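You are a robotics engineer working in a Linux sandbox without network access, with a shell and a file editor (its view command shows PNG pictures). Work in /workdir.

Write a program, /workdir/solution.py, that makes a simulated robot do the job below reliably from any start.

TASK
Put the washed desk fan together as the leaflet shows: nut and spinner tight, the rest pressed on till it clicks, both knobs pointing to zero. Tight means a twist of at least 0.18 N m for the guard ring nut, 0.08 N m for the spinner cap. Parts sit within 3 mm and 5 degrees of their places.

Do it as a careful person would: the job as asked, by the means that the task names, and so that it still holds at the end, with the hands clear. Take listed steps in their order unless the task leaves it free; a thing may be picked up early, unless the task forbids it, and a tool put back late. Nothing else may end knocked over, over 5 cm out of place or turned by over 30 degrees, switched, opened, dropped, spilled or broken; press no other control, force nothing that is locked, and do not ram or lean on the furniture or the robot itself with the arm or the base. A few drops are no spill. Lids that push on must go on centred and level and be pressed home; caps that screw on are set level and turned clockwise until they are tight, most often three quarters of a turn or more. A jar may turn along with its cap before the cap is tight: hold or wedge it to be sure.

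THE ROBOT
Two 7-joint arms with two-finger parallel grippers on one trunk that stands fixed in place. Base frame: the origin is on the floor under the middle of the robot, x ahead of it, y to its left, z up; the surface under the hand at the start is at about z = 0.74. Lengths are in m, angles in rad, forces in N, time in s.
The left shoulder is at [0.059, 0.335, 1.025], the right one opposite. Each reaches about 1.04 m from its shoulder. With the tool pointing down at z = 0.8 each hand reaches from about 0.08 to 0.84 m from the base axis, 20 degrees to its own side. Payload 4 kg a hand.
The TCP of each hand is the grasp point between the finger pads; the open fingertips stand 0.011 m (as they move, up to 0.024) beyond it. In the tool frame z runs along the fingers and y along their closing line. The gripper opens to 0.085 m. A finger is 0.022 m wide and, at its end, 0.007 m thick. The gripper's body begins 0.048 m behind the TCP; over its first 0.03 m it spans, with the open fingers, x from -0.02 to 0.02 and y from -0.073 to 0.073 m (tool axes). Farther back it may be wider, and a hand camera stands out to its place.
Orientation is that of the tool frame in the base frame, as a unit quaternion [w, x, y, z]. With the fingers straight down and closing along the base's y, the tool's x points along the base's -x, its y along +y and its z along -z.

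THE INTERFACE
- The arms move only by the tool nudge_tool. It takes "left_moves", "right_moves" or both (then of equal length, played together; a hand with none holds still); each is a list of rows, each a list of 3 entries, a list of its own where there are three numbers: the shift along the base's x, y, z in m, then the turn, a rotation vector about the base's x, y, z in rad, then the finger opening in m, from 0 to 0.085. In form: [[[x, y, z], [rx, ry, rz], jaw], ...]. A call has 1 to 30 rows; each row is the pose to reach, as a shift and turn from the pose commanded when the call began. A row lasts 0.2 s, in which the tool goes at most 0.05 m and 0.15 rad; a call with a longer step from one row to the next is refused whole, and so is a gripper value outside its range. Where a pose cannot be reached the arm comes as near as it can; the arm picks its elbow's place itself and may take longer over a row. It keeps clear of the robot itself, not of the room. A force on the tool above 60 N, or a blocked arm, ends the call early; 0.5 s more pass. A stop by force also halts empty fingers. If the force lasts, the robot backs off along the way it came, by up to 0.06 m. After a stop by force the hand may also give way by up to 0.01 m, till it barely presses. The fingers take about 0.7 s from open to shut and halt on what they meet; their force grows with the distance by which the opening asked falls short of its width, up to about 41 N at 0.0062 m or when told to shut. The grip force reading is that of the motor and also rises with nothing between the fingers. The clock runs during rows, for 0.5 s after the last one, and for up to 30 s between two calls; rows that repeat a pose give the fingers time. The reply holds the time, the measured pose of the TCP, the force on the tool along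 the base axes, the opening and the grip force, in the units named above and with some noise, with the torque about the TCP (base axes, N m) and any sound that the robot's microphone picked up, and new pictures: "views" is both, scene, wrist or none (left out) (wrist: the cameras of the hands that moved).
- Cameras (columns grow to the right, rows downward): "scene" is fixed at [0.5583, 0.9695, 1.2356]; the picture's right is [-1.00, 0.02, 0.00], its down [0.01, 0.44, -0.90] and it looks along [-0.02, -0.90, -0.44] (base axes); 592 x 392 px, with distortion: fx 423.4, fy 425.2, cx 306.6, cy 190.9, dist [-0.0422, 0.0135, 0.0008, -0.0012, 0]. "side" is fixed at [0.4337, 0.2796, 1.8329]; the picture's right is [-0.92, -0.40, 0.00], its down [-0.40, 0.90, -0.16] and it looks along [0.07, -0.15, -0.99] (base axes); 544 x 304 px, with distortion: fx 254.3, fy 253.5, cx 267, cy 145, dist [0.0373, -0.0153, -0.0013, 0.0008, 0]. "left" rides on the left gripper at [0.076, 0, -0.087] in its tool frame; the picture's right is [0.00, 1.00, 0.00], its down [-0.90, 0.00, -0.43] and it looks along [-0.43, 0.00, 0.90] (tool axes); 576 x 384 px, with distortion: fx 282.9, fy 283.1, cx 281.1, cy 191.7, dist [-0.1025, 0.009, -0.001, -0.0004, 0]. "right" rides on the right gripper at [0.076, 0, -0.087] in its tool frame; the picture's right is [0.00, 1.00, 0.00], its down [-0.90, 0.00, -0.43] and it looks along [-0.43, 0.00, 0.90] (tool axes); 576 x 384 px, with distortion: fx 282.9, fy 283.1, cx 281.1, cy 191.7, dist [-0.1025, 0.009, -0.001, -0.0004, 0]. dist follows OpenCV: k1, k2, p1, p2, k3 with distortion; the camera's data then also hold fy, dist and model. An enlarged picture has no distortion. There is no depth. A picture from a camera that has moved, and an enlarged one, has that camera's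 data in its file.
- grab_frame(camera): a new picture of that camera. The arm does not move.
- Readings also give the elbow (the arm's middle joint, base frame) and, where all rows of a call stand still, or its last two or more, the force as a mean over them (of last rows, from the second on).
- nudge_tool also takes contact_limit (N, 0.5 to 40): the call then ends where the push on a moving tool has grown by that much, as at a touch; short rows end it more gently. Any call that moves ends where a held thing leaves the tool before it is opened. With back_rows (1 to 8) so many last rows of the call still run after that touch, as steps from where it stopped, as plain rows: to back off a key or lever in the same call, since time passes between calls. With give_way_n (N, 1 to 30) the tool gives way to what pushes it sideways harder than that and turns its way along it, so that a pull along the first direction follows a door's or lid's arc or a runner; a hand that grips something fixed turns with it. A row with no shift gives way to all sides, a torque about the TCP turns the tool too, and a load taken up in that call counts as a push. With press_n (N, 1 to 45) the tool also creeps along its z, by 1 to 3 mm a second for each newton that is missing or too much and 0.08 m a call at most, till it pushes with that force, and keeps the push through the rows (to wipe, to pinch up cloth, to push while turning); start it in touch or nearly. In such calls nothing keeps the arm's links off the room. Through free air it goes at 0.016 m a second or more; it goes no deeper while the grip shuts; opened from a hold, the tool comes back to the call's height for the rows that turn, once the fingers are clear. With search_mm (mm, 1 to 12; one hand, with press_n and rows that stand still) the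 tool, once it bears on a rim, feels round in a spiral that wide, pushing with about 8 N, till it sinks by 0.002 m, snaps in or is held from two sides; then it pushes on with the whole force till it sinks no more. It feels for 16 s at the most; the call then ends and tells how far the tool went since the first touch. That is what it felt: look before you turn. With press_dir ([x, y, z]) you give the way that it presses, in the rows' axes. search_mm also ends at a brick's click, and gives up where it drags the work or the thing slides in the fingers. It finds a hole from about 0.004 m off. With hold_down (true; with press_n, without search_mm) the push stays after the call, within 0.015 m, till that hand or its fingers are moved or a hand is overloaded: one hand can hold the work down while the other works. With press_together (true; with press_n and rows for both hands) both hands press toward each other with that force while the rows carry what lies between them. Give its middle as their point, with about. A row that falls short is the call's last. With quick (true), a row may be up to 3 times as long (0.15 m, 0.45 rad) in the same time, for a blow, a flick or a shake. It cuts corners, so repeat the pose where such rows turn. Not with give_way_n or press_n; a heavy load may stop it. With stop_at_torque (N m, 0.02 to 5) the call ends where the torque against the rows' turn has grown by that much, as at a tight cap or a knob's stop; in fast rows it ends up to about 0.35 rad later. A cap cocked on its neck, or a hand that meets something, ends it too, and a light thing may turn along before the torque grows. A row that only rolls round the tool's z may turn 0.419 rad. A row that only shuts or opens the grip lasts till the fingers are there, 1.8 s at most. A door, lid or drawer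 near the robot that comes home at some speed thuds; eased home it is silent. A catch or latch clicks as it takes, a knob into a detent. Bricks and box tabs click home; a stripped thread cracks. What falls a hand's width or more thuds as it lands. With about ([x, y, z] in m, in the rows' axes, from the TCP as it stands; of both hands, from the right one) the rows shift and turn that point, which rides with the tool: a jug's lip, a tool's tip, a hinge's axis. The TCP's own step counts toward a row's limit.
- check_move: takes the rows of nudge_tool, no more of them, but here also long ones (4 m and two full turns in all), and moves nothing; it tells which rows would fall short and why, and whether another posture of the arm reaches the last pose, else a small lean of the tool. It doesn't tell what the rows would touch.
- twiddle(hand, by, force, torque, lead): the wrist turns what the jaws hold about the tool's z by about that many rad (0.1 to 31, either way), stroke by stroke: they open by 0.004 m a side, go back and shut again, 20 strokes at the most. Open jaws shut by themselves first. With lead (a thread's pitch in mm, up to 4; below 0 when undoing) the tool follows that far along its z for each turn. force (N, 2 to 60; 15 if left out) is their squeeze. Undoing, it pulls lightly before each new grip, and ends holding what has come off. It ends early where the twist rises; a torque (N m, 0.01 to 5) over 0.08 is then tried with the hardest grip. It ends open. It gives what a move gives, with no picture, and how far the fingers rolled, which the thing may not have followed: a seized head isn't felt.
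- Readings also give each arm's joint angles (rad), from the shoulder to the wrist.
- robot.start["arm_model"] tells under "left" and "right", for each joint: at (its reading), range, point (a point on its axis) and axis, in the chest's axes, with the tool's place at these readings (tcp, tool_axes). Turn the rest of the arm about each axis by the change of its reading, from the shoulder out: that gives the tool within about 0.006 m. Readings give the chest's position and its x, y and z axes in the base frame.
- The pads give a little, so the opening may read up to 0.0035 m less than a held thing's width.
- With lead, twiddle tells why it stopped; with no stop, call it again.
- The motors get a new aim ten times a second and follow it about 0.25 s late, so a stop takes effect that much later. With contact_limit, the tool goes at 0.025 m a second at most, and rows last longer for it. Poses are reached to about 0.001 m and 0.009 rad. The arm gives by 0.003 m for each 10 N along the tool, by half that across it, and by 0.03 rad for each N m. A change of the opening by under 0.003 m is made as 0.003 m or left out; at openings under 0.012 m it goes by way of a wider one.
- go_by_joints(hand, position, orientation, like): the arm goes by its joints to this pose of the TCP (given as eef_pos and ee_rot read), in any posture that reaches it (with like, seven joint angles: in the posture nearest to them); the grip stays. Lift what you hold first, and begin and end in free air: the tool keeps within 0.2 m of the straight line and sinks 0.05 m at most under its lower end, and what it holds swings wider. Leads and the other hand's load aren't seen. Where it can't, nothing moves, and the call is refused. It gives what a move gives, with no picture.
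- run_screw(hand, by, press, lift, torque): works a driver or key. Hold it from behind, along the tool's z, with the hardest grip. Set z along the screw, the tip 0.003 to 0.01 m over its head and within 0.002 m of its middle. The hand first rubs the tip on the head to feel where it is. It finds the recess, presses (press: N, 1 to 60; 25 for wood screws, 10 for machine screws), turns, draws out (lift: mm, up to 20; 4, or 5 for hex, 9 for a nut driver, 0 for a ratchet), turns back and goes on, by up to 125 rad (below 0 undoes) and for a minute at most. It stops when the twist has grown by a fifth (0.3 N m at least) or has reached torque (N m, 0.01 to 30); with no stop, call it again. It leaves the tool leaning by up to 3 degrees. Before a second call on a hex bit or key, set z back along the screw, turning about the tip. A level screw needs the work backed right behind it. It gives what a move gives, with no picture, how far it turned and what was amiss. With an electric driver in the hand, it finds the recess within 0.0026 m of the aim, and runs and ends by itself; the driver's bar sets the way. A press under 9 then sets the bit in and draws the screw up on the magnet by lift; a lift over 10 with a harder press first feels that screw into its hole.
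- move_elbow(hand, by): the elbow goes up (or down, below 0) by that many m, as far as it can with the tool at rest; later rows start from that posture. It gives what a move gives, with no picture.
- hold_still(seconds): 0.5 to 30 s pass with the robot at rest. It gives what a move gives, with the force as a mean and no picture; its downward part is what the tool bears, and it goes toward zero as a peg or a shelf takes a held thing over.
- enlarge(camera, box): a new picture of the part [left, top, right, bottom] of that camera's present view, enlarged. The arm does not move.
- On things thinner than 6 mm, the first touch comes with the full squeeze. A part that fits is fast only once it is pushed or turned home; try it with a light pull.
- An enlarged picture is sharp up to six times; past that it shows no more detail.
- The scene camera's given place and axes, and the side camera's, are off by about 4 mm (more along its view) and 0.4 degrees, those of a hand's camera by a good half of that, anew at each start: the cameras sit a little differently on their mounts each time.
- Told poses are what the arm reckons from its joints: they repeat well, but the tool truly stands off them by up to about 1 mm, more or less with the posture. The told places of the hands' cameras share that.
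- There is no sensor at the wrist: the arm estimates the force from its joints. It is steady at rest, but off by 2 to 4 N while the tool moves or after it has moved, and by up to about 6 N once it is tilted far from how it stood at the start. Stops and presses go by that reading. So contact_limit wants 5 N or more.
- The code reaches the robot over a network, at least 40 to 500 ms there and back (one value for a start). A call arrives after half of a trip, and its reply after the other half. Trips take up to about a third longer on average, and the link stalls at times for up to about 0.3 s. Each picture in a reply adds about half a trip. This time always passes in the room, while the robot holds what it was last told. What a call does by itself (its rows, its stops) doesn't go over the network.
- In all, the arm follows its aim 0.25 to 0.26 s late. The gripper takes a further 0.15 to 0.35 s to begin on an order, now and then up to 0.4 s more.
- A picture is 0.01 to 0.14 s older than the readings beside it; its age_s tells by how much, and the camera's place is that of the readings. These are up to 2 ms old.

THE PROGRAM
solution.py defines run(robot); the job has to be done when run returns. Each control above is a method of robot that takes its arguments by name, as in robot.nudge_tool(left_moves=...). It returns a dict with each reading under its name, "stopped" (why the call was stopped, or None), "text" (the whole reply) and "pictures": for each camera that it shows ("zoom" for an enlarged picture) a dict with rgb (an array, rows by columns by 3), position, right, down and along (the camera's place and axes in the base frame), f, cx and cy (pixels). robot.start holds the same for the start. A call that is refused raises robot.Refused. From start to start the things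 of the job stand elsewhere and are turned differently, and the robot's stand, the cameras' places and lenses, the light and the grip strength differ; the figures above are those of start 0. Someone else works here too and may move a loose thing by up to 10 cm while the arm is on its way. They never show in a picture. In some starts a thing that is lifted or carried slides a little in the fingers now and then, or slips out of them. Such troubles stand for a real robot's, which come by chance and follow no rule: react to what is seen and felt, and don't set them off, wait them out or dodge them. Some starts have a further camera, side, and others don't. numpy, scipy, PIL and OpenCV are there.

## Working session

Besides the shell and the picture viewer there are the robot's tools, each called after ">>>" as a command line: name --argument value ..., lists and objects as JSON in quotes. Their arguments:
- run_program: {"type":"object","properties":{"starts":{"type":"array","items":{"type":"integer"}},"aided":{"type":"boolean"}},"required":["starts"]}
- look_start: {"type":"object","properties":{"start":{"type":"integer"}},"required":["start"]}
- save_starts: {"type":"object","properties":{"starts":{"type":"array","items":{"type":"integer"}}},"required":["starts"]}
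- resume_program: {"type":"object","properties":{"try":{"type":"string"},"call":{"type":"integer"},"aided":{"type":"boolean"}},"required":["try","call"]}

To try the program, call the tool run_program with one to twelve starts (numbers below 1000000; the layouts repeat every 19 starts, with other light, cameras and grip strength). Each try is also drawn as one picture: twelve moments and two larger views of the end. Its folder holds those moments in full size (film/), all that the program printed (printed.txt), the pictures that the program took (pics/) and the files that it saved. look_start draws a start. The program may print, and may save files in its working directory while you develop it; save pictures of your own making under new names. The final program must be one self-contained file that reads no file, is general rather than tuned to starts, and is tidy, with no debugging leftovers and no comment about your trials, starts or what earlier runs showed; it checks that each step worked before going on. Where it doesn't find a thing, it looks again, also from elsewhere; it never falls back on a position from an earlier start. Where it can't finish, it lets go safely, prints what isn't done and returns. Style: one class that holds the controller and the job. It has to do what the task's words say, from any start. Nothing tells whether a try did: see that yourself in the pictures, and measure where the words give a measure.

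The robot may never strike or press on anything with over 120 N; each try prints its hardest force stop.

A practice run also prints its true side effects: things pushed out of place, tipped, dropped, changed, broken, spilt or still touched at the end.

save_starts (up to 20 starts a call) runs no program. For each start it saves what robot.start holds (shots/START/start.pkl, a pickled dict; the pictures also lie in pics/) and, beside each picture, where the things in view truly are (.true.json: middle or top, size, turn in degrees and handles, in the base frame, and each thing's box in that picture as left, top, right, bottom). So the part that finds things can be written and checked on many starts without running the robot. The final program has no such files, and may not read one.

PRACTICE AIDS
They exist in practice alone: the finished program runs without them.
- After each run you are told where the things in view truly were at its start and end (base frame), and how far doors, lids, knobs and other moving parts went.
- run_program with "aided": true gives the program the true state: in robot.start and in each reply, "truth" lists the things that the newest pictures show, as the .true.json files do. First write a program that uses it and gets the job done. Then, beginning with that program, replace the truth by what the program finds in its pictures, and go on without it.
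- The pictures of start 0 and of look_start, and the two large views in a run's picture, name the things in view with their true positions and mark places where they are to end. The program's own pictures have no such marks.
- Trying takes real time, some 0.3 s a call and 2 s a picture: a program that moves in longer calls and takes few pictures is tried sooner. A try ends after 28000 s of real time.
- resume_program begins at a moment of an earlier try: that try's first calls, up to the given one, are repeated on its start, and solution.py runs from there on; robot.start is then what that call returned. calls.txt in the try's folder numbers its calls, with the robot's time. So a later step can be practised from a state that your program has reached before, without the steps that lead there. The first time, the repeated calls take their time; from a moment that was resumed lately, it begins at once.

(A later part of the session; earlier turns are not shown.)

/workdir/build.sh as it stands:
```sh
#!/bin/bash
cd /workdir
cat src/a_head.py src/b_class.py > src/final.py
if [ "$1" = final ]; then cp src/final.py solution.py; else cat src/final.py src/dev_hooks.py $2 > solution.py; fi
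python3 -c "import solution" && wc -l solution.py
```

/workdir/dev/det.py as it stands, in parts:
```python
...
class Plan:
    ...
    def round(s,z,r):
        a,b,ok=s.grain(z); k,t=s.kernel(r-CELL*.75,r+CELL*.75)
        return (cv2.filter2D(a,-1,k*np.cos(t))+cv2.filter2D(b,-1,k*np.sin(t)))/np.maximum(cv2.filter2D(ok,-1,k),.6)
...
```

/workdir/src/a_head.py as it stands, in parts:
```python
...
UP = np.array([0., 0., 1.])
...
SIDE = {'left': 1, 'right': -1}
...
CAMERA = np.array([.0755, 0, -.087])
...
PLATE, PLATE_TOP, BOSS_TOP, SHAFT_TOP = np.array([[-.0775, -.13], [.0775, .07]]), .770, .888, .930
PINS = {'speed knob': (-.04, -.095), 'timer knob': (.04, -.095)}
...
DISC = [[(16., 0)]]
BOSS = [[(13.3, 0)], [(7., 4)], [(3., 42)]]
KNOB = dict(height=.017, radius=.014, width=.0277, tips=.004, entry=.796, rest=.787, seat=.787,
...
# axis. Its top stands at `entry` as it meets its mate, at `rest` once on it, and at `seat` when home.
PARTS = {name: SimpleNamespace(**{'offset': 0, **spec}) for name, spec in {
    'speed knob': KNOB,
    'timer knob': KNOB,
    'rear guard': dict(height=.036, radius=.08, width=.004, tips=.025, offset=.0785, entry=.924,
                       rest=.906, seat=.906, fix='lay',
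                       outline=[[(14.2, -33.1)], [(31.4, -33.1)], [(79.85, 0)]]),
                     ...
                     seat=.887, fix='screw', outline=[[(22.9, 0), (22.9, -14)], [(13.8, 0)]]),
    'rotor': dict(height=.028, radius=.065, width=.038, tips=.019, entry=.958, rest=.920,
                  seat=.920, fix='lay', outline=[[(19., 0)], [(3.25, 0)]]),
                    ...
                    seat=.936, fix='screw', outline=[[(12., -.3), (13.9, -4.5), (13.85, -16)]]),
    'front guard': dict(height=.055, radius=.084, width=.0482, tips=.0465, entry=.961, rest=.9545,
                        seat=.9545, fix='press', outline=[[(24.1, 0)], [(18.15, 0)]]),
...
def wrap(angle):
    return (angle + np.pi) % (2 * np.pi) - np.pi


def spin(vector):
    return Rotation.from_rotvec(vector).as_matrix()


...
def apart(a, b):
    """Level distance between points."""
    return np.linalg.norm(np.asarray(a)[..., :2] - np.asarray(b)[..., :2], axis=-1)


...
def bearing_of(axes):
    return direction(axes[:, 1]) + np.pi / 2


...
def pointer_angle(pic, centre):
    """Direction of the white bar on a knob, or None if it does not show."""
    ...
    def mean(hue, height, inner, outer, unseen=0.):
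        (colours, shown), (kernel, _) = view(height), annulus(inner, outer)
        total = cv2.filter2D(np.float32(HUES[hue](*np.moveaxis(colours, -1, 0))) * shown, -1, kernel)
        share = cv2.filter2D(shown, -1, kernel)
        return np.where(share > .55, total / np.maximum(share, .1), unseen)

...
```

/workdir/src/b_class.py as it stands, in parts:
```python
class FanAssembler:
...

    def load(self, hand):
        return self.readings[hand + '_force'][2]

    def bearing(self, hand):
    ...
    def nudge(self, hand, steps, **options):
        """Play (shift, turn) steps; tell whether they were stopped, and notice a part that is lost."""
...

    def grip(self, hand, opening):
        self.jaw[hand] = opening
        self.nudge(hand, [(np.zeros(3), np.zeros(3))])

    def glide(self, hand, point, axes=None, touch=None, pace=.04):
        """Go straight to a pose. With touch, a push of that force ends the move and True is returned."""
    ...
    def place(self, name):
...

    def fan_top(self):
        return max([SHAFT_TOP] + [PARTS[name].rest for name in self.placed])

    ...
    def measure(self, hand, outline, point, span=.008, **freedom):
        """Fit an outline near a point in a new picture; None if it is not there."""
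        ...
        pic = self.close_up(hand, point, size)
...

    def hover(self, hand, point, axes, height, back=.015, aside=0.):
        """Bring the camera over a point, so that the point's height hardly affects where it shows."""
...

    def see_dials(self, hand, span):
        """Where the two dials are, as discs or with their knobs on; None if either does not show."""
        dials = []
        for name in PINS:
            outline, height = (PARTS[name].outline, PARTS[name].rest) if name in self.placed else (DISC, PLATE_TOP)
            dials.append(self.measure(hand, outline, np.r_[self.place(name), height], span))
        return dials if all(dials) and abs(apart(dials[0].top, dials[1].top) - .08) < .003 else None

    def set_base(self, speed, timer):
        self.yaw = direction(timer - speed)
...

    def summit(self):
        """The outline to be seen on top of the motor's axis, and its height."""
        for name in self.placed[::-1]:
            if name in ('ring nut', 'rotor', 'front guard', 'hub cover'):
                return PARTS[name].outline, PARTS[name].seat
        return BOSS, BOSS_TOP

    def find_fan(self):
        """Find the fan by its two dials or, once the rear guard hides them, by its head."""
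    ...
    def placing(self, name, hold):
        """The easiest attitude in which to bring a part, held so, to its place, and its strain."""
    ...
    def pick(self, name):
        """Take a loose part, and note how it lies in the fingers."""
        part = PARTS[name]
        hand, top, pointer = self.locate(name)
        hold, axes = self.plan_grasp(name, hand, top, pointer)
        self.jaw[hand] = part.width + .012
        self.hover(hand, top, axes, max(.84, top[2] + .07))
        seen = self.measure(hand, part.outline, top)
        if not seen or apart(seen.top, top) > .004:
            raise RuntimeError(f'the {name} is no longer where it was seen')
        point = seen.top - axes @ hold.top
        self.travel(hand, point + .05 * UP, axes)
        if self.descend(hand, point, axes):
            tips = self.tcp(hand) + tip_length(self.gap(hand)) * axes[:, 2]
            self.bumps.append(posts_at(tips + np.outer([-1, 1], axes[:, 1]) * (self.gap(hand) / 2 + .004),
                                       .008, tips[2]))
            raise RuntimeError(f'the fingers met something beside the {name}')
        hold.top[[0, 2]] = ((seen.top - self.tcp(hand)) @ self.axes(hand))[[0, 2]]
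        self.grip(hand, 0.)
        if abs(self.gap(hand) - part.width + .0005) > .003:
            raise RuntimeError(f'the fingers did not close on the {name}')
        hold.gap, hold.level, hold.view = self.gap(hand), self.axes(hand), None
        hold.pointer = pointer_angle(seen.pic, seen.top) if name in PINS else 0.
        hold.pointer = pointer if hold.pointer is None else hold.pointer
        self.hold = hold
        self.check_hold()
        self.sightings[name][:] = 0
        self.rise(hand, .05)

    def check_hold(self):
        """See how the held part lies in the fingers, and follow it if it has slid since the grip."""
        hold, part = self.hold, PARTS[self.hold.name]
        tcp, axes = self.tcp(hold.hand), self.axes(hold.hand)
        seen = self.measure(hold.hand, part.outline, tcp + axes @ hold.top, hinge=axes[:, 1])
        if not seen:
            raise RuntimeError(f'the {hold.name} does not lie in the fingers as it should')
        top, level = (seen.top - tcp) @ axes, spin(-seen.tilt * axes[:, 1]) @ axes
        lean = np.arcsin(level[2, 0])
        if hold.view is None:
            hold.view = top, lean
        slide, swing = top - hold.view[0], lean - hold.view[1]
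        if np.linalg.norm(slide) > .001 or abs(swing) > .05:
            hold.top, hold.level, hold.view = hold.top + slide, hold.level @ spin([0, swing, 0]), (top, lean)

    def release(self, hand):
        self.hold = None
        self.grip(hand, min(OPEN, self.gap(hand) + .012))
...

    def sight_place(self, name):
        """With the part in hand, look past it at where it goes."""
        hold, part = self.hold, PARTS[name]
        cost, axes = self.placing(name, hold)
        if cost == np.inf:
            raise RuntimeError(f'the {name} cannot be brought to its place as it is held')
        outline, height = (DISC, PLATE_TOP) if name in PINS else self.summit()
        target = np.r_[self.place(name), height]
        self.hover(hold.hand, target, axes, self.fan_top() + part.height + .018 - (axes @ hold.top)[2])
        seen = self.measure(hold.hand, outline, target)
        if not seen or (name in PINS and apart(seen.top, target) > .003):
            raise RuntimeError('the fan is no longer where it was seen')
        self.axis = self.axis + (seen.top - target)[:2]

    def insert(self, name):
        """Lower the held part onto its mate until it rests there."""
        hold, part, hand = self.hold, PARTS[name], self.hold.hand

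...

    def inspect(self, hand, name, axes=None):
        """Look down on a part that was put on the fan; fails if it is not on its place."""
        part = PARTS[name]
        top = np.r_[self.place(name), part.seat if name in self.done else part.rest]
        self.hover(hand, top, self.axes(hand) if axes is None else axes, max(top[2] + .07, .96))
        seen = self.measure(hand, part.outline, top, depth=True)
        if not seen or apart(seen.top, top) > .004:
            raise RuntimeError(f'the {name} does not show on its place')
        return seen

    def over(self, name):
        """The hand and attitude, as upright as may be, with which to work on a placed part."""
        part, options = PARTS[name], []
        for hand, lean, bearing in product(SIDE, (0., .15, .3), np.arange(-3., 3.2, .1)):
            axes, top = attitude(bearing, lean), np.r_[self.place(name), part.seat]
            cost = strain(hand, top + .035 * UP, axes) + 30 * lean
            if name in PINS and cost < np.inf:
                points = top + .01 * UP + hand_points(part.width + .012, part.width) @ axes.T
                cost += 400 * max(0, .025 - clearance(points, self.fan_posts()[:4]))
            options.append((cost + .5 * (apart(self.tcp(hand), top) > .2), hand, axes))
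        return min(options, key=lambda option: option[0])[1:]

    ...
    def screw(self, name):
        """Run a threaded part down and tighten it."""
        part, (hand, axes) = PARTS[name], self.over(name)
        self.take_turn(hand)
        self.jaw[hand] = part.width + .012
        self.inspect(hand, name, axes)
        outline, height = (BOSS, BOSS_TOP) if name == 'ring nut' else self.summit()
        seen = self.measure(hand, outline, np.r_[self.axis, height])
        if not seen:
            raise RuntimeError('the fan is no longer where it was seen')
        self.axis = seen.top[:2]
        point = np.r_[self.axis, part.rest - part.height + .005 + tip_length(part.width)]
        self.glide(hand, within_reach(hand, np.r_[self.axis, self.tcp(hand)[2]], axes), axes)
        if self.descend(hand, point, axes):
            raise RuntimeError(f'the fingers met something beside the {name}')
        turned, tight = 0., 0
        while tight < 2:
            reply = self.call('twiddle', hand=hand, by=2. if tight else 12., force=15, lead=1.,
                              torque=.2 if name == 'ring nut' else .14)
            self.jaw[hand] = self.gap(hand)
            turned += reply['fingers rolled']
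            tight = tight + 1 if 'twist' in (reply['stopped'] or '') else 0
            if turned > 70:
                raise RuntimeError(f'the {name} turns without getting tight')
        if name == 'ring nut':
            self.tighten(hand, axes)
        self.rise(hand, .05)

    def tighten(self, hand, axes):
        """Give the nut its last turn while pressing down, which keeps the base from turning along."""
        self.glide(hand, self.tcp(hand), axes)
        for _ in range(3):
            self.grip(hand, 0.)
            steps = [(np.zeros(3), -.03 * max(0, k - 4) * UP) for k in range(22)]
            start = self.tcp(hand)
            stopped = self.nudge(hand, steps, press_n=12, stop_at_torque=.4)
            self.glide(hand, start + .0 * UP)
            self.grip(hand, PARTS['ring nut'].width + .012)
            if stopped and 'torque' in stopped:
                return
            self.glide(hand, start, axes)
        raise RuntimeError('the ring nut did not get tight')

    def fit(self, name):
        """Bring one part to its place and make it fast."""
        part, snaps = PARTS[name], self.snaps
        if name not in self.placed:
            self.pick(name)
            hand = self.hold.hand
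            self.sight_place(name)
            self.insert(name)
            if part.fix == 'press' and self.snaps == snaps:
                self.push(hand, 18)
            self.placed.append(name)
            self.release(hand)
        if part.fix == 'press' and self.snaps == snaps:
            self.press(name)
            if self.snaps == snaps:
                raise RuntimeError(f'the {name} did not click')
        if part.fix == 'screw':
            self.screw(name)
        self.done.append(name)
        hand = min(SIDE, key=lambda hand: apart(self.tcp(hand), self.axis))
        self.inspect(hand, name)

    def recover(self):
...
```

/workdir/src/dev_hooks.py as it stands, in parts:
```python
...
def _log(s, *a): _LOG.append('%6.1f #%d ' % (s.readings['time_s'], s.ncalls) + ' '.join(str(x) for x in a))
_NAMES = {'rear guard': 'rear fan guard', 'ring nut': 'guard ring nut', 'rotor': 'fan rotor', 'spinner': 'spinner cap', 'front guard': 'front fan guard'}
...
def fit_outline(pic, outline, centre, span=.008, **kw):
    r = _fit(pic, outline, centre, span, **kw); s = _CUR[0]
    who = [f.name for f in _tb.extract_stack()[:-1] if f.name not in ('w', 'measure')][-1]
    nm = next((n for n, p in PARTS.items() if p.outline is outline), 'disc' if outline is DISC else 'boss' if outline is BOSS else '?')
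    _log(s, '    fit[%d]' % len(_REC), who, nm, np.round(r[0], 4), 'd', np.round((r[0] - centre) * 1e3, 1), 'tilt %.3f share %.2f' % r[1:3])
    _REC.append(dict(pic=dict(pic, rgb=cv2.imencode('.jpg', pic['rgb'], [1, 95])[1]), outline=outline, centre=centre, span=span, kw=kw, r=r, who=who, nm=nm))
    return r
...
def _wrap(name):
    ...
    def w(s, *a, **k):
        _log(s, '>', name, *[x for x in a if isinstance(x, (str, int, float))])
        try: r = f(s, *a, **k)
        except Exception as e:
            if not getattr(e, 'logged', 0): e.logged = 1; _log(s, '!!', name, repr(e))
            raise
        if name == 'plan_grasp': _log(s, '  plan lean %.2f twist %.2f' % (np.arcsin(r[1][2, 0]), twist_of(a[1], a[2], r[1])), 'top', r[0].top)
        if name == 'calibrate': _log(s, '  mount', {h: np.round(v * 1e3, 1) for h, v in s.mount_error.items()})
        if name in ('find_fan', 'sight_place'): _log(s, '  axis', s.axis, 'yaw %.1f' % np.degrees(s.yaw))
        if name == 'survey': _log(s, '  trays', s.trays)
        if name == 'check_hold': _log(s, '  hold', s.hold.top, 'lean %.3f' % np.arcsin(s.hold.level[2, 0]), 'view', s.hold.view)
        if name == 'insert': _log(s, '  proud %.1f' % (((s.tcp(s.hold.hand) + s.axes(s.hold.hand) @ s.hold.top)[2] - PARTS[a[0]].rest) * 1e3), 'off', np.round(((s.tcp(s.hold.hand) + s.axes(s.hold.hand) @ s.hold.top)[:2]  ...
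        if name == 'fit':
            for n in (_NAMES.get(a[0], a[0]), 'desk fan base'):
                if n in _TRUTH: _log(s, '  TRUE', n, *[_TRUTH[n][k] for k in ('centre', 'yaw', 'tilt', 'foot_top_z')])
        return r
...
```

```bash
cd /workdir && cp -r src /tmp/src_013 && python3 - <<'EOF'
import re
p='src/b_class.py'; s=open(p).read()
def rep(a,b,cnt=1):
    global s
    assert s.count(a)==cnt,(a,s.count(a))
    s=s.replace(a,b)
def method(name,new):
    global s
    m=re.search(r'    def %s\(self.*?(?=\n    def |\n    # |\n\ndef )'%name,s,re.S); assert m,name
    s=s[:m.start()]+new.strip('\n')+'\n'+s[m.end():]

method('see_dials','''
    def see_dials(self, hand, span):
        """Where the two dials are, as discs or with their knobs on; None if either does not show."""
        dials = []
        for name in PINS:
            outline, height = (SET_KNOB, PARTS[name].seat) if name in self.placed else (DISC, PLATE_TOP)
            dials.append(self.measure(hand, outline, np.r_[self.place(name), height], span))
        return dials if all(dials) and abs(apart(dials[0].top, dials[1].top) - .08) < .003 else None
''')
method('summit','''
    def summit(self):
        """The outline to be seen on top of the motor's axis, and its height."""
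        for name in self.placed[::-1]:
            if name not in (*PINS, 'rear guard'):
                return PARTS[name].outline, self.height_of(name)
        return BOSS, BOSS_TOP
''')
rep('''    def fan_top(self):
''','''    def height_of(self, name):
        return PARTS[name].seat if name in self.done else PARTS[name].rest

    def fan_top(self):
''')
rep('''        hold.pointer = pointer_angle(seen.pic, seen.top) if name in PINS else 0.
        hold.pointer = pointer if hold.pointer is None else hold.pointer
        self.hold = hold
''','''        hold.pointer, self.hold = pointer, hold
''')
method('check_hold','''
    def check_hold(self):
        """See how the held part lies in the fingers, and follow it if it has slid since the grip."""
        hold, part = self.hold, PARTS[self.hold.name]
        tcp, axes = self.tcp(hold.hand), self.axes(hold.hand)
        seen = self.measure(hold.hand, part.outline, tcp + axes @ hold.top, hinge=axes[:, 1])
        if not seen:
            raise RuntimeError(f'the {hold.name} does not lie in the fingers as it should')
        top, lean = (seen.top - tcp) @ axes, np.arcsin((spin(-seen.tilt * axes[:, 1]) @ axes)[2, 0])
        hold.view = hold.view or (top, lean)
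        slide, swing, ray = top - hold.view[0], lean - hold.view[1], top - CAMERA
        if np.linalg.norm(slide - .85 * ray * (slide @ ray) / (ray @ ray)) > .0007 or abs(swing) > .12:
            hold.top, hold.level, hold.view = hold.top + slide, hold.level @ spin([0, swing, 0]), (top, lean)
        pointer = pointer_angle(seen.pic, seen.top) if hold.name in PINS else None
        if pointer is not None:
            hold.pointer = pointer + bearing_of(hold.level) - bearing_of(axes)
''')
method('sight_place','''
    def sight_place(self, name):
        """With the part in hand, look past it at where it goes."""
        hold, part = self.hold, PARTS[name]
        cost, axes = self.placing(name, hold)
        if cost == np.inf:
            raise RuntimeError(f'the {name} cannot be brought to its place as it is held')
        outline, height = (DISC, PLATE_TOP) if name in PINS else self.summit()
        target = np.r_[self.place(name), height]
        level = self.fan_top() + part.height + .018 - (axes @ hold.top)[2]
        back = .015 + axes[2, 0] / axes[2, 2] * (level + (axes @ CAMERA)[2] - height)
        self.hover(hold.hand, target, axes, level, back, part.aside * SIDE[hold.hand])
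        seen = self.measure(hold.hand, outline, target)
        if not seen or (name in PINS and apart(seen.top, target) > .003):
            raise RuntimeError('the fan is no longer where it was seen')
        self.axis = self.axis + (seen.top - target)[:2]
''')
method('push','''
    def bear_down(self, hand, force):
        """Push down step by step, giving way to the side, until a snap is heard or the force is reached.

        Returns the point that the arm then aims at, which lies beyond the tool.
        """
        snaps, start = self.snaps, self.tcp(hand)
        aim = start
        while self.snaps == snaps and self.force(hand)[2] < force and aim[2] > start[2] - .06:
            step = self.force(hand) * [.0003, .0003, 0] - UP * (.003 if self.force(hand)[2] < force - 4 else .0015)
            if self.shift(hand, step):
                return self.tcp(hand)
            aim = aim + step
        return aim

    def push(self, hand, force):
        aim = self.bear_down(hand, force)
        self.shift(hand, self.tcp(hand) - aim)
''')
rep('''    def load(self, hand):
        return self.readings[hand + '_force'][2]
''','''    def force(self, hand):
        return np.array(self.readings[hand + '_force'])
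''')
rep('''    def grip(self, hand, opening):
''','''    def shift(self, hand, step, turn=0.):
        """Move the arm's aim a little, turn it about the upright, and let the force settle."""
        return self.nudge(hand, [(step * share, turn * share * UP) for share in (.5, 1, 1, 1)])

    def grip(self, hand, opening):
''')
method('inspect','''
    def inspect(self, hand, name, axes=None):
        """Look down on a part that was put on the fan; fails if it is not on its place."""
        top = np.r_[self.place(name), self.height_of(name)]
        self.hover(hand, top, self.axes(hand) if axes is None else axes, max(top[2] + .07, .96))
        seen = self.measure(hand, SET_KNOB if name in PINS else PARTS[name].outline, top, depth=name not in PINS)
        if not seen or apart(seen.top, top) > .006:
            raise RuntimeError(f'the {name} does not show on its place')
        return seen
''')
rep("options.append((cost + .5 * (apart","options.append((cost + 2 * (apart")
rep('''        outline, height = (BOSS, BOSS_TOP) if name == 'ring nut' else self.summit()
        seen = self.measure(hand, outline, np.r_[self.axis, height])
        if not seen:
            raise RuntimeError('the fan is no longer where it was seen')
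        self.axis = seen.top[:2]
''','')
rep('''        self.jaw[hand] = part.width + .012
        self.inspect(hand, name, axes)
''','''        self.jaw[hand] = part.width + .012
        self.axis = self.inspect(hand, name, axes).top[:2]
''')
method('tighten','''
    def tighten(self, hand, axes):
        """Give the nut its last turn while bearing down, which keeps the base from turning along."""
        self.glide(hand, self.tcp(hand), axes)
        self.grip(hand, 0.)
        aim, twists = self.bear_down(hand, 11), []
        while len(twists) < 10 and (len(twists) < 3 or np.mean(twists[-2:]) < .34):
            self.shift(hand, np.zeros(3), -.05)
            twists.append(self.readings[hand + '_wrist_torque'][2])
        self.shift(hand, self.tcp(hand) - aim)
        self.grip(hand, PARTS['ring nut'].width + .012)
        if np.mean(twists[-2:]) < .34:
            raise RuntimeError('the ring nut did not get tight')
''')
rep('''        hand = min(SIDE, key=lambda hand: apart(self.tcp(hand), self.axis))
        self.inspect(hand, name)
''','''        hand = min(SIDE, key=lambda hand: apart(self.tcp(hand), self.axis))
        self.axis = self.axis + self.inspect(hand, name).top[:2] - self.place(name)
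''')
open(p,'w').write(s)
p='src/a_head.py'; s=open(p).read()
rep("BOSS = [[","SET_KNOB = [[(13., 0), (13.6, -.5), (13.75, -1.5), (16., -17)]]\nBOSS = [[")
rep("{'offset': 0, **spec}","{'offset': 0, 'aside': 0, **spec}")
rep("tips=.019, entry=.958,","tips=.019, aside=.1, entry=.958,")
rep("tips=.0465, entry=.961,","tips=.0465, aside=.1, entry=.961,")
open(p,'w').write(s)
p='src/dev_hooks.py'; s=open(p).read()
rep("'boss' if outline is BOSS else '?')","'boss' if outline is BOSS else 'setknob')")
rep("""        if name == 'insert': _log""","""        if name == 'check_hold' and _NAMES.get(s.hold.name, s.hold.name) in _TRUTH:
            t = _TRUTH[_NAMES.get(s.hold.name, s.hold.name)]; h = s.hold.hand
            _log(s, '  TRUE hold', np.round((np.array(t['centre']) + PARTS[s.hold.name].height / 2 * UP - s.tcp(h)) @ s.axes(h) * 1e3, 1), 'tilt', t['tilt'], 'yaw', t['yaw'], 'mine %.1f' % np.degrees(wrap(s.hold.pointer - bearing_of(s.hold.level) + bearing_of(s.axes(h)) - np.pi / 2)))
        if name == 'inspect' and a[1] in PINS: _log(s, '  pointer err %.1f' % np.degrees(wrap((pointer_angle(r.pic, r.top) or 9) - np.pi / 2 - s.yaw)))
        if name == 'insert': _log""")
open(p,'w').write(s)
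EOF
grep -n "self.load" src/*.py; ./build.sh
```

```text
src/final.py:940:        while self.snaps == snaps and self.load(hand) < force and depth < .06:
src/final.py:941:            step = .003 if self.load(hand) < force - 5 else .0015
1158 solution.py
```

>>> run_program --starts '[8,0,1,3,5,6]' --aided true

```text
start 8: the program ran to its end; ended at 903 s after 395 calls; force stops 0; side effects: none; picture: runs/015_start8/film.png
truly, at the start (base frame, m): desk fan base middle [0.541, 0.031, 0.835], turned -94.0 degrees; rear fan guard middle [0.558, 0.387, 0.762], turned 91.0 degrees; fan rotor middle [0.455, -0.18, 0.758], turned -163.0 degrees; speed knob middle [0.41, 0.406, 0.752], turned 47.0 degrees; timer knob middle [0.509, 0.278, 0.752], turned -85.0 degrees; guard ring nut middle [0.593, 0.243, 0.751], turned 11.0 degrees; spinner cap middle [0.418, -0.296, 0.752], turned -93.0 degrees; front fan guard middle [0.591, -0.267, 0.771], turned -93.0 degrees; hub cover middle [0.414, 0.231, 0.753], turned 87.0 degrees; fan drying tray middle [0.532, -0.232, 0.745], turned -93.0 degrees; fan drying tray middle [0.522, 0.33, 0.745], turned -90.0 degrees
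truly, at the end (base frame, m): desk fan base middle [0.546, 0.037, 0.835], turned -104.0 degrees; rear fan guard middle [0.575, 0.029, 0.888], turned 38.0 degrees; fan rotor middle [0.575, 0.03, 0.906], turned -153.0 degrees; speed knob middle [0.493, 0.091, 0.779], turned -106.0 degrees; timer knob middle [0.474, 0.014, 0.779], turned -105.0 degrees; guard ring nut middle [0.575, 0.03, 0.88], turned 26.0 degrees; spinner cap middle [0.575, 0.03, 0.928], turned -66.0 degrees; front fan guard middle [0.575, 0.029, 0.928], turned -65.0 degrees; hub cover middle [0.575, 0.029, 0.957], turned 72.0 degrees; fan drying tray middle [0.522, 0.33, 0.745], turned -90.0 degrees; green toddler t-shirt middle [0.55, 0.619, 0.762], its own corners (two of the hem, then the upper outer ends) [[0.595, 0.563, 0.756], [0.564, 0.566, 0.741], [0.579, 0.623, 0.741], [0.446, 0.566, 0.741]], the middle of its top edge [0.534, 0.654, 0.744], 23% lying open; fan drying tray middle [0.532, -0.232, 0.745], turned -93.0 degrees
The fan is assembled.

start 0: the program ran to its end; ended at 541 s after 328 calls; force stops 0; side effects: none; picture: runs/015_start0/film.png
truly, at the start (base frame, m): desk fan base middle [0.715, 0.056, 0.835], turned 89.0 degrees; rear fan guard middle [0.686, 0.426, 0.762], turned 179.0 degrees; fan rotor middle [0.544, -0.148, 0.758], turned -164.0 degrees; speed knob middle [0.524, 0.495, 0.752], turned -175.0 degrees; timer knob middle [0.532, 0.399, 0.752], turned -126.0 degrees; guard ring nut middle [0.702, 0.297, 0.751], turned -143.0 degrees; spinner cap middle [0.548, -0.276, 0.752], turned -27.0 degrees; front fan guard middle [0.68, -0.236, 0.771], turned -94.0 degrees; hub cover middle [0.507, 0.324, 0.753], turned -91.0 degrees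; fan drying tray middle [0.621, -0.201, 0.745], turned -94.0 degrees; fan drying tray middle [0.622, 0.393, 0.745], turned -91.0 degrees
truly, at the end (base frame, m): desk fan base middle [0.624, 0.085, 0.835], turned 89.0 degrees; rear fan guard middle [0.686, 0.426, 0.762], turned 179.0 degrees; fan rotor middle [0.544, -0.148, 0.758], turned -164.0 degrees; speed knob middle [0.642, 0.104, 0.784], turned -48.0 degrees; timer knob middle [0.532, 0.399, 0.752], turned -126.0 degrees; guard ring nut middle [0.702, 0.297, 0.751], turned -143.0 degrees; spinner cap middle [0.548, -0.276, 0.752], turned -27.0 degrees; front fan guard middle [0.68, -0.236, 0.771], turned -94.0 degrees; hub cover middle [0.507, 0.324, 0.753], turned -91.0 degrees; fan drying tray middle [0.622, 0.393, 0.745], turned -91.0 degrees; green toddler t-shirt middle [0.649, 0.67, 0.762], its own corners (two of the hem, then the upper outer ends) [[0.695, 0.614, 0.756], [0.663, 0.617, 0.741], [0.678, 0.673, 0.741], [0.546, 0.616, 0.741]], the middle of its top edge [0.634, 0.704, 0.744], 23% lying open
Trouble: the speed knob slipped out of the fingers.
Trouble: the speed knob was not found.
Trouble: the speed knob was not found.
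Trouble: the speed knob was not found.
Trouble: the speed knob was not found.
Giving up: one step failed again and again.
Not done: speed knob, timer knob, rear guard, ring nut, rotor, spinner, front guard, hub cover.

start 1: the program ran to its end; ended at 1090 s after 414 calls; force stops 0; side effects: none; picture: runs/015_start1/film.png
truly, at the start (base frame, m): desk fan base middle [0.543, 0.161, 0.835], turned -168.0 degrees; rear fan guard middle [0.585, 0.463, 0.762], turned 180.0 degrees; fan rotor middle [0.443, -0.09, 0.758], turned -156.0 degrees; speed knob middle [0.467, 0.539, 0.752], turned -16.0 degrees; timer knob middle [0.425, 0.357, 0.752], turned -171.0 degrees; guard ring nut middle [0.553, 0.333, 0.751], turned -89.0 degrees; spinner cap middle [0.417, -0.229, 0.752], turned 51.0 degrees; front fan guard middle [0.589, -0.157, 0.771], turned -86.0 degrees; hub cover middle [0.389, 0.515, 0.753], turned 94.0 degrees; fan drying tray middle [0.522, 0.43, 0.745], turned -90.0 degrees; fan drying tray middle [0.526, -0.131, 0.745], turned -86.0 degrees; desk fan leaflet middle [0.866, 0.241, 0.873], turned -91.0 degrees; green toddler t-shirt middle [0.55, 0.719, 0.762], its own corners (two of the hem, then the upper outer ends) [[0.596, 0.663, 0.756], [0.564, 0.666, 0.741], [0.579, 0.723, 0.741], [0.446, 0.666, 0.741]], the middle of its top edge [0.534, 0.754, 0.744], 23% lying open
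truly, at the end (base frame, m): desk fan base middle [0.548, 0.161, 0.835], turned 178.0 degrees; rear fan guard middle [0.547, 0.13, 0.888], turned 122.0 degrees; fan rotor middle [0.547, 0.131, 0.906], turned -152.0 degrees; speed knob middle [0.59, 0.224, 0.779], turned 178.0 degrees; timer knob middle [0.51, 0.226, 0.779], turned 178.0 degrees; guard ring nut middle [0.548, 0.131, 0.88], turned 152.0 degrees; spinner cap middle [0.548, 0.131, 0.928], turned 69.0 degrees; front fan guard middle [0.547, 0.13, 0.928], turned -57.0 degrees; hub cover middle [0.547, 0.13, 0.957], turned 37.0 degrees; fan drying tray middle [0.522, 0.43, 0.745], turned -90.0 degrees; green toddler t-shirt middle [0.55, 0.719, 0.762], its own corners (two of the hem, then the upper outer ends) [[0.596, 0.663, 0.756], [0.564, 0.666, 0.741], [0.579, 0.723, 0.741], [0.446, 0.666, 0.741]], the middle of its top edge [0.534, 0.754, 0.744], 23% lying open
The fan is assembled.

start 3: the program ran to its end; ended at 1317 s after 479 calls; force stops 0; side effects: none; picture: runs/015_start3/film.png
truly, at the start (base frame, m): desk fan base middle [0.673, 0.01, 0.835], turned 103.0 degrees; rear fan guard middle [0.687, 0.293, 0.762], turned 179.0 degrees; fan rotor middle [0.545, -0.24, 0.758], turned -170.0 degrees; speed knob middle [0.491, 0.247, 0.752], turned 87.0 degrees; timer knob middle [0.687, 0.158, 0.752], turned 155.0 degrees; guard ring nut middle [0.577, 0.187, 0.751], turned -91.0 degrees; spinner cap middle [0.527, -0.387, 0.752], turned 139.0 degrees; front fan guard middle [0.671, -0.342, 0.771], turned -100.0 degrees; hub cover middle [0.507, 0.193, 0.753], turned -91.0 degrees; fan drying tray middle [0.616, -0.301, 0.745], turned -100.0 degrees; fan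 drying tray middle [0.623, 0.261, 0.745], turned -91.0 degrees
truly, at the end (base frame, m): desk fan base middle [0.572, -0.007, 0.835], turned 90.0 degrees; rear fan guard middle [0.542, -0.008, 0.888], turned 136.0 degrees; fan rotor middle [0.542, -0.007, 0.906], turned -142.0 degrees; speed knob middle [0.636, -0.047, 0.779], turned 90.0 degrees; timer knob middle [0.636, 0.033, 0.779], turned 89.0 degrees; guard ring nut middle [0.542, -0.007, 0.88], turned -127.0 degrees; spinner cap middle [0.542, -0.007, 0.928], turned 112.0 degrees; front fan guard middle [0.542, -0.008, 0.928], turned -72.0 degrees; hub cover middle [0.542, -0.008, 0.957], turned -106.0 degrees; green toddler t-shirt middle [0.65, 0.569, 0.762], its own corners (two of the hem, then the upper outer ends) [[0.695, 0.513, 0.756], [0.664, 0.516, 0.741], [0.678, 0.573, 0.741], [0.546, 0.516, 0.741]], the middle of its top edge [0.634, 0.604, 0.744], 23% lying open; fan drying tray middle [0.616, -0.301, 0.745], turned -100.0 degrees; fan drying tray middle [0.623, 0.261, 0.745], turned -91.0 degrees
Trouble: the ring nut turns without getting tight.
The fan is assembled.

start 5: the program ran to its end; ended at 1007 s after 420 calls; force stops 0; side effects: none; picture: runs/015_start5/film.png
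truly, at the start (base frame, m): desk fan base middle [0.588, -0.043, 0.835], turned -84.0 degrees; rear fan guard middle [0.635, 0.313, 0.762], turned 180.0 degrees; fan rotor middle [0.496, -0.23, 0.758], turned -160.0 degrees; speed knob middle [0.503, 0.375, 0.752], turned -111.0 degrees; timer knob middle [0.671, 0.09, 0.748], turned 91.0 degrees; guard ring nut middle [0.554, 0.187, 0.751], turned -137.0 degrees; spinner cap middle [0.443, -0.389, 0.752], turned -174.0 degrees; front fan guard middle [0.638, -0.308, 0.771], turned -90.0 degrees; hub cover middle [0.457, 0.21, 0.753], turned -90.0 degrees; fan drying tray middle [0.572, 0.28, 0.745], turned -90.0 degrees; fan drying tray middle [0.577, -0.277, 0.745], turned -90.0 degrees; desk fan leaflet middle [0.913, 0.011, 0.873], turned -83.0 degrees
truly, at the end (base frame, m): desk fan base middle [0.59, -0.042, 0.835], turned -85.0 degrees; rear fan guard middle [0.62, -0.039, 0.888], turned 178.0 degrees; fan rotor middle [0.62, -0.04, 0.906], turned -145.0 degrees; speed knob middle [0.523, -0.007, 0.779], turned -85.0 degrees; timer knob middle [0.53, -0.087, 0.779], turned -85.0 degrees; guard ring nut middle [0.62, -0.039, 0.88], turned -108.0 degrees; spinner cap middle [0.62, -0.039, 0.928], turned -143.0 degrees; front fan guard middle [0.62, -0.039, 0.928], turned -61.0 degrees; hub cover middle [0.62, -0.039, 0.957], turned -105.0 degrees; green toddler t-shirt middle [0.6, 0.569, 0.762], its own corners (two of the hem, then the upper outer ends) [[0.645, 0.513, 0.756], [0.614, 0.516, 0.741], [0.628, 0.573, 0.741], [0.496, 0.516, 0.741]], the middle of its top edge [0.584, 0.604, 0.744], 23% lying open; fan drying tray middle [0.572, 0.28, 0.745], turned -90.0 degrees; fan drying tray middle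 [0.577, -0.277, 0.745], turned -90.0 degrees
The fan is assembled.

start 6: the program ran to its end; ended at 1030 s after 424 calls; force stops 0; side effects: none; picture: runs/015_start6/film.png
truly, at the start (base frame, m): desk fan base middle [0.586, 0.151, 0.835], turned 100.0 degrees; rear fan guard middle [0.59, 0.452, 0.762], turned -179.0 degrees; fan rotor middle [0.434, -0.098, 0.758], turned -158.0 degrees; speed knob middle [0.406, 0.523, 0.752], turned -163.0 degrees; timer knob middle [0.567, 0.309, 0.752], turned 169.0 degrees; guard ring nut middle [0.483, 0.343, 0.751], turned -89.0 degrees; spinner cap middle [0.647, -0.033, 0.752], turned -89.0 degrees; front fan guard middle [0.577, -0.172, 0.771], turned -88.0 degrees; hub cover middle [0.396, 0.34, 0.753], turned -100.0 degrees; fan drying tray middle [0.527, 0.419, 0.745], turned -89.0 degrees; fan drying tray middle [0.515, -0.143, 0.745], turned -88.0 degrees; desk fan leaflet middle [0.864, 0.235, 0.873], turned -79.0 degrees; green toddler t-shirt middle [0.55, 0.719, 0.762], its own corners (two of the hem, then the upper outer ends) [[0.596, 0.663, 0.756], [0.564, 0.666, 0.741], [0.579, 0.723, 0.741], [0.446, 0.666, 0.741]], the middle of its top edge [0.534, 0.754, 0.744], 23% lying open
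truly, at the end (base frame, m): desk fan base middle [0.586, 0.15, 0.835], turned 95.0 degrees; rear fan guard middle [0.557, 0.147, 0.888], turned 146.0 degrees; fan rotor middle [0.557, 0.148, 0.906], turned -147.0 degrees; speed knob middle [0.654, 0.116, 0.779], turned 95.0 degrees; timer knob middle [0.646, 0.196, 0.779], turned 95.0 degrees; guard ring nut middle [0.556, 0.148, 0.88], turned -116.0 degrees; spinner cap middle [0.556, 0.148, 0.928], turned -75.0 degrees; front fan guard middle [0.557, 0.147, 0.928], turned -59.0 degrees; hub cover middle [0.557, 0.147, 0.957], turned -114.0 degrees; fan drying tray middle [0.527, 0.419, 0.745], turned -89.0 degrees; green toddler t-shirt middle [0.55, 0.719, 0.762], its own corners (two of the hem, then the upper outer ends) [[0.596, 0.663, 0.756], [0.564, 0.666, 0.741], [0.579, 0.723, 0.741], [0.446, 0.666, 0.741]], the middle of its top edge [0.534, 0.754, 0.744], 23% lying open
The fan is assembled.
```

```bash
cd /workdir && for n in 8 1 3 5 6; do echo == $n; grep -E "'by'|TRUE desk|> screw|> tighten|!!" runs/015_start$n/log.txt | sed -E "s/F \[.*q7/ /; s/'force': 15, 'lead': 1.0, //; s/the twist at the wrist rose to the torque asked for/TW/; s/0 \[0.74, 0.93\]//" | cut -c1-170; done
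```

```text
== 8
 217.5 #128   TRUE desk fan base [0.542, 0.031, 0.835] -95.0 
 279.7 #166   TRUE desk fan base [0.542, 0.031, 0.835] -94.0 
 322.3 #196   TRUE desk fan base [0.542, 0.031, 0.835] -94.0 
 357.9 #222 > screw ring nut
 418.4 #230       . left [0.5712 0.0278 0.9045]   2.218 {'by': 12.0, 'torque': 0.2} {'fingers rolled': 12.008, 'strokes': 5} 
 480.8 #231       . left [0.5727 0.0285 0.9017]   1.737 {'by': 12.0, 'torque': 0.2} {'fingers rolled': 12.008, 'strokes': 5} 
 542.5 #232       . left [0.5737 0.0301 0.9004]   1.227 {'by': 12.0, 'torque': 0.2} {'fingers rolled': 12.008, 'strokes': 5} 
 558.1 #233       . left [0.5752 0.0293 0.8999]   2.923 {'by': 12.0, 'torque': 0.2} {'fingers rolled': 1.292, 'strokes': 3} STOP TW
 579.0 #234       . left [0.574  0.0293 0.9001]   1.061 {'by': 2.0, 'torque': 0.2} {'fingers rolled': 0.017, 'strokes': 2} STOP TW
 579.0 #234 > tighten left
 599.6 #248   TRUE desk fan base [0.545, 0.036, 0.835] -101.0 
 642.7 #280   TRUE desk fan base [0.545, 0.036, 0.835] -101.0 
 678.3 #307 > screw spinner
 737.2 #315       . right [0.5754 0.0296 0.9501]   -2.424 {'by': 12.0, 'torque': 0.14} {'fingers rolled': 12.008, 'strokes': 5} 
 788.5 #316       . right [0.5756 0.0296 0.9497]   -0.141 {'by': 12.0, 'torque': 0.14} {'fingers rolled': 6.859, 'strokes': 5} STOP TW
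 800.7 #317       . right [0.5757 0.0296 0.9498]   -0.229 {'by': 2.0, 'torque': 0.14} {'fingers rolled': 0.035, 'strokes': 2} STOP TW
 804.9 #321   TRUE desk fan base [0.546, 0.037, 0.835] -104.0 
 851.3 #357   TRUE desk fan base [0.546, 0.037, 0.835] -104.0 
 898.6 #393   TRUE desk fan base [0.546, 0.037, 0.835] -104.0 
== 1
 255.4 #124   TRUE desk fan base [0.543, 0.161, 0.835] -168.0 
 342.9 #169   TRUE desk fan base [0.543, 0.161, 0.835] -168.0 
 395.1 #199   TRUE desk fan base [0.543, 0.161, 0.835] -168.0 
 446.9 #226 > screw ring nut
 511.1 #234       . left [0.5493 0.1308 0.9048]   2.182 {'by': 12.0, 'torque': 0.2} {'fingers rolled': 12.008, 'strokes': 5} 
 573.4 #235       . left [0.5495 0.1306 0.9031]   1.717 {'by': 12.0, 'torque': 0.2} {'fingers rolled': 12.008, 'strokes': 5} 
 636.0 #236       . left [0.5492 0.1309 0.9014]   1.227 {'by': 12.0, 'torque': 0.2} {'fingers rolled': 12.008, 'strokes': 5} 
 652.3 #237       . left [0.5496 0.1309 0.9015]   2.726 {'by': 12.0, 'torque': 0.2} {'fingers rolled': 1.257, 'strokes': 3} STOP TW
 672.1 #238       . left [0.5492 0.1308 0.9024]   1.855 {'by': 2.0, 'torque': 0.2} {'fingers rolled': 0.017, 'strokes': 2} STOP TW
 672.1 #238 > tighten left
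 698.0 #252   TRUE desk fan base [0.544, 0.16, 0.835] -170.0 
 754.1 #284   TRUE desk fan base [0.544, 0.16, 0.835] -170.0 
 800.8 #311 > screw spinner
 863.9 #319       . right [0.549  0.1309 0.9509]   -2.438 {'by': 12.0, 'torque': 0.14} {'fingers rolled': 12.008, 'strokes': 5} 
 915.2 #320       . right [0.5482 0.1315 0.9494]   -0.009 {'by': 12.0, 'torque': 0.14} {'fingers rolled': 6.65, 'strokes': 5} STOP TW
 927.5 #321       . right [0.548  0.1313 0.9496]   -0.101 {'by': 2.0, 'torque': 0.14} {'fingers rolled': 0.035, 'strokes': 2} STOP TW
 932.9 #325   TRUE desk fan base [0.548, 0.161, 0.835] 178.0 
1025.8 #377   TRUE desk fan base [0.548, 0.161, 0.835] 178.0 
1084.5 #412   TRUE desk fan base [0.548, 0.161, 0.835] 178.0 
== 3
 264.8 #156   TRUE desk fan base [0.583, 0.009, 0.835] 103.0 
 347.7 #209   TRUE desk fan base [0.583, 0.009, 0.835] 103.0 
 388.0 #239   TRUE desk fan base [0.583, 0.009, 0.835] 103.0 
 422.8 #265 > screw ring nut
 484.3 #273       . left [0.5542 0.0026 0.9069]   2.244 {'by': 12.0, 'torque': 0.2} {'fingers rolled': 12.008, 'strokes': 5} 
 546.8 #274       . left [0.5536 0.0026 0.9065]   1.749 {'by': 12.0, 'torque': 0.2} {'fingers rolled': 12.008, 'strokes': 5} 
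 610.1 #275       . left [0.5536 0.0025 0.9061]   1.25 {'by': 12.0, 'torque': 0.2} {'fingers rolled': 12.008, 'strokes': 5} 
 625.5 #276       . left [0.554  0.0025 0.9061]   2.782 {'by': 12.0, 'torque': 0.2} {'fingers rolled': 1.187, 'strokes': 3} STOP TW
 634.8 #277       . left [0.553  0.0046 0.9097]   1.838 {'by': 2.0, 'torque': 0.2} {'fingers rolled': 0.0, 'strokes': 0} STOP the grip shut on nothing
 704.1 #278       . left [ 0.5517 -0.0016  0.9166]   1.323 {'by': 12.0, 'torque': 0.2} {'fingers rolled': 12.008, 'strokes': 5} 
 762.5 #279       . left [ 0.5512 -0.0024  0.9167]   1.775 {'by': 12.0, 'torque': 0.2} {'fingers rolled': 6.196, 'strokes': 7} STOP it turns too hard, or the strokes slip
 832.9 #280       . left [ 0.5469 -0.0053  0.9187]   1.25 {'by': 12.0, 'torque': 0.2} {'fingers rolled': 12.008, 'strokes': 5} 
 892.1 #281       . left [ 0.5447 -0.0079  0.9212]   2.812 {'by': 12.0, 'torque': 0.2} {'fingers rolled': 11.17, 'strokes': 5} 
 892.1 #281 !! screw RuntimeError('the ring nut turns without getting tight')
 902.8 #288 > screw ring nut
 927.1 #296       . left [ 0.5422 -0.0089  0.9057]   -0.068 {'by': 12.0, 'torque': 0.2} {'fingers rolled': 0.017, 'strokes': 2} STOP TW
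 944.4 #297       . left [ 0.544  -0.0095  0.9133]   -0.063 {'by': 2.0, 'torque': 0.2} {'fingers rolled': 0.0, 'strokes': 1} STOP the grip shut on nothing
 958.9 #298       . left [ 0.5423 -0.008   0.9136]   1.025 {'by': 12.0, 'torque': 0.2} {'fingers rolled': 1.047, 'strokes': 3} STOP TW
 971.9 #299       . left [ 0.5419 -0.0082  0.9136]   1.374 {'by': 2.0, 'torque': 0.2} {'fingers rolled': 0.367, 'strokes': 2} STOP TW
 971.9 #299 > tighten left
 994.6 #314   TRUE desk fan base [0.573, -0.007, 0.835] 90.0 
1038.5 #346   TRUE desk fan base [0.573, -0.007, 0.835] 90.0 
1074.9 #373 > screw spinner
1133.9 #381       . right [ 0.5423 -0.0073  0.9501]   -2.391 {'by': 12.0, 'torque': 0.14} {'fingers rolled': 12.008, 'strokes': 5} 
1174.0 #382       . right [ 0.5423 -0.0072  0.9495]   -1.909 {'by': 12.0, 'torque': 0.14} {'fingers rolled': 6.144, 'strokes': 4} STOP TW
1185.9 #383       . right [ 0.5423 -0.0072  0.9498]   -1.997 {'by': 2.0, 'torque': 0.14} {'fingers rolled': 0.035, 'strokes': 2} STOP TW
1190.2 #387   TRUE desk fan base [0.572, -0.007, 0.835] 90.0 
1259.9 #438   TRUE desk fan base [0.572, -0.007, 0.835] 90.0 
1311.7 #477   TRUE desk fan base [0.572, -0.007, 0.835] 90.0 
== 5
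 212.0 #116   TRUE desk fan base [0.588, -0.043, 0.835] -84.0 
 307.4 #170   TRUE desk fan base [0.588, -0.043, 0.835] -83.0 
 355.7 #200   TRUE desk fan base [0.588, -0.043, 0.835] -83.0 
 397.5 #226 > screw ring nut
 459.2 #234       . left [ 0.6193 -0.0399  0.9053]   2.438 {'by': 12.0, 'torque': 0.2} {'fingers rolled': 12.008, 'strokes': 5} 
 522.3 #235       . left [ 0.6183 -0.04    0.9039]   1.894 {'by': 12.0, 'torque': 0.2} {'fingers rolled': 12.008, 'strokes': 5} 
 583.2 #236       . left [ 0.6205 -0.0386  0.9035]   1.351 {'by': 12.0, 'torque': 0.2} {'fingers rolled': 12.008, 'strokes': 5} 
 609.9 #237       . left [ 0.619  -0.0394  0.9038]   -0.948 {'by': 12.0, 'torque': 0.2} {'fingers rolled': 1.693, 'strokes': 3} STOP TW
 622.7 #238       . left [ 0.6192 -0.0389  0.9042]   -0.932 {'by': 2.0, 'torque': 0.2} {'fingers rolled': 0.035, 'strokes': 2} STOP TW
 622.7 #238 > tighten left
 647.7 #254   TRUE desk fan base [0.59, -0.042, 0.835] -85.0 
 697.1 #286   TRUE desk fan base [0.59, -0.042, 0.835] -85.0 
 736.9 #313 > screw spinner
 798.1 #321       . right [ 0.6203 -0.0393  0.9504]   -2.414 {'by': 12.0, 'torque': 0.14} {'fingers rolled': 12.008, 'strokes': 5} 
 848.6 #322       . right [ 0.6207 -0.0396  0.9494]   -0.014 {'by': 12.0, 'torque': 0.14} {'fingers rolled': 6.65, 'strokes': 5} STOP TW
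 860.5 #323       . right [ 0.6207 -0.0396  0.9496]   -0.037 {'by': 2.0, 'torque': 0.14} {'fingers rolled': 0.035, 'strokes': 2} STOP TW
 865.1 #327   TRUE desk fan base [0.59, -0.042, 0.835] -85.0 
 941.4 #378   TRUE desk fan base [0.59, -0.042, 0.835] -85.0 
1000.8 #418   TRUE desk fan base [0.59, -0.042, 0.835] -85.0 
== 6
 209.9 #112   TRUE desk fan base [0.586, 0.151, 0.835] 100.0 
 296.5 #160   TRUE desk fan base [0.586, 0.151, 0.835] 100.0 
 344.3 #190   TRUE desk fan base [0.586, 0.151, 0.835] 100.0 
 386.3 #216 > screw ring nut
 448.7 #224       . left [0.5567 0.146  0.9044]   2.253 {'by': 12.0, 'torque': 0.2} {'fingers rolled': 12.008, 'strokes': 5} 
 509.2 #225       . left [0.5573 0.1471 0.9033]   1.752 {'by': 12.0, 'torque': 0.2} {'fingers rolled': 12.008, 'strokes': 5} 
 571.5 #226       . left [0.557  0.1473 0.9025]   1.265 {'by': 12.0, 'torque': 0.2} {'fingers rolled': 12.008, 'strokes': 5} 
 587.9 #227       . left [0.558  0.147  0.9025]   2.866 {'by': 12.0, 'torque': 0.2} {'fingers rolled': 1.257, 'strokes': 3} STOP TW
 607.4 #228       . left [0.5573 0.1478 0.9037]   1.965 {'by': 2.0, 'torque': 0.2} {'fingers rolled': 0.017, 'strokes': 2} STOP TW
 607.4 #228 > tighten left
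 631.9 #242   TRUE desk fan base [0.586, 0.151, 0.835] 98.0 
 683.9 #274   TRUE desk fan base [0.586, 0.151, 0.835] 98.0 
 725.1 #301 > screw spinner
 793.4 #311       . left [0.5562 0.147  0.9502]   2.271 {'by': 12.0, 'torque': 0.14} {'fingers rolled': 12.008, 'strokes': 5} 
 834.7 #312       . left [0.5561 0.1474 0.9487]   1.77 {'by': 12.0, 'torque': 0.14} {'fingers rolled': 6.318, 'strokes': 4} STOP TW
 847.1 #313       . left [0.5558 0.1471 0.949 ]   1.855 {'by': 2.0, 'torque': 0.14} {'fingers rolled': 0.035, 'strokes': 2} STOP TW
 852.0 #317   TRUE desk fan base [0.586, 0.15, 0.835] 95.0 
 948.4 #373   TRUE desk fan base [0.586, 0.15, 0.835] 95.0 
1024.4 #422   TRUE desk fan base [0.586, 0.15, 0.835] 95.0 
```

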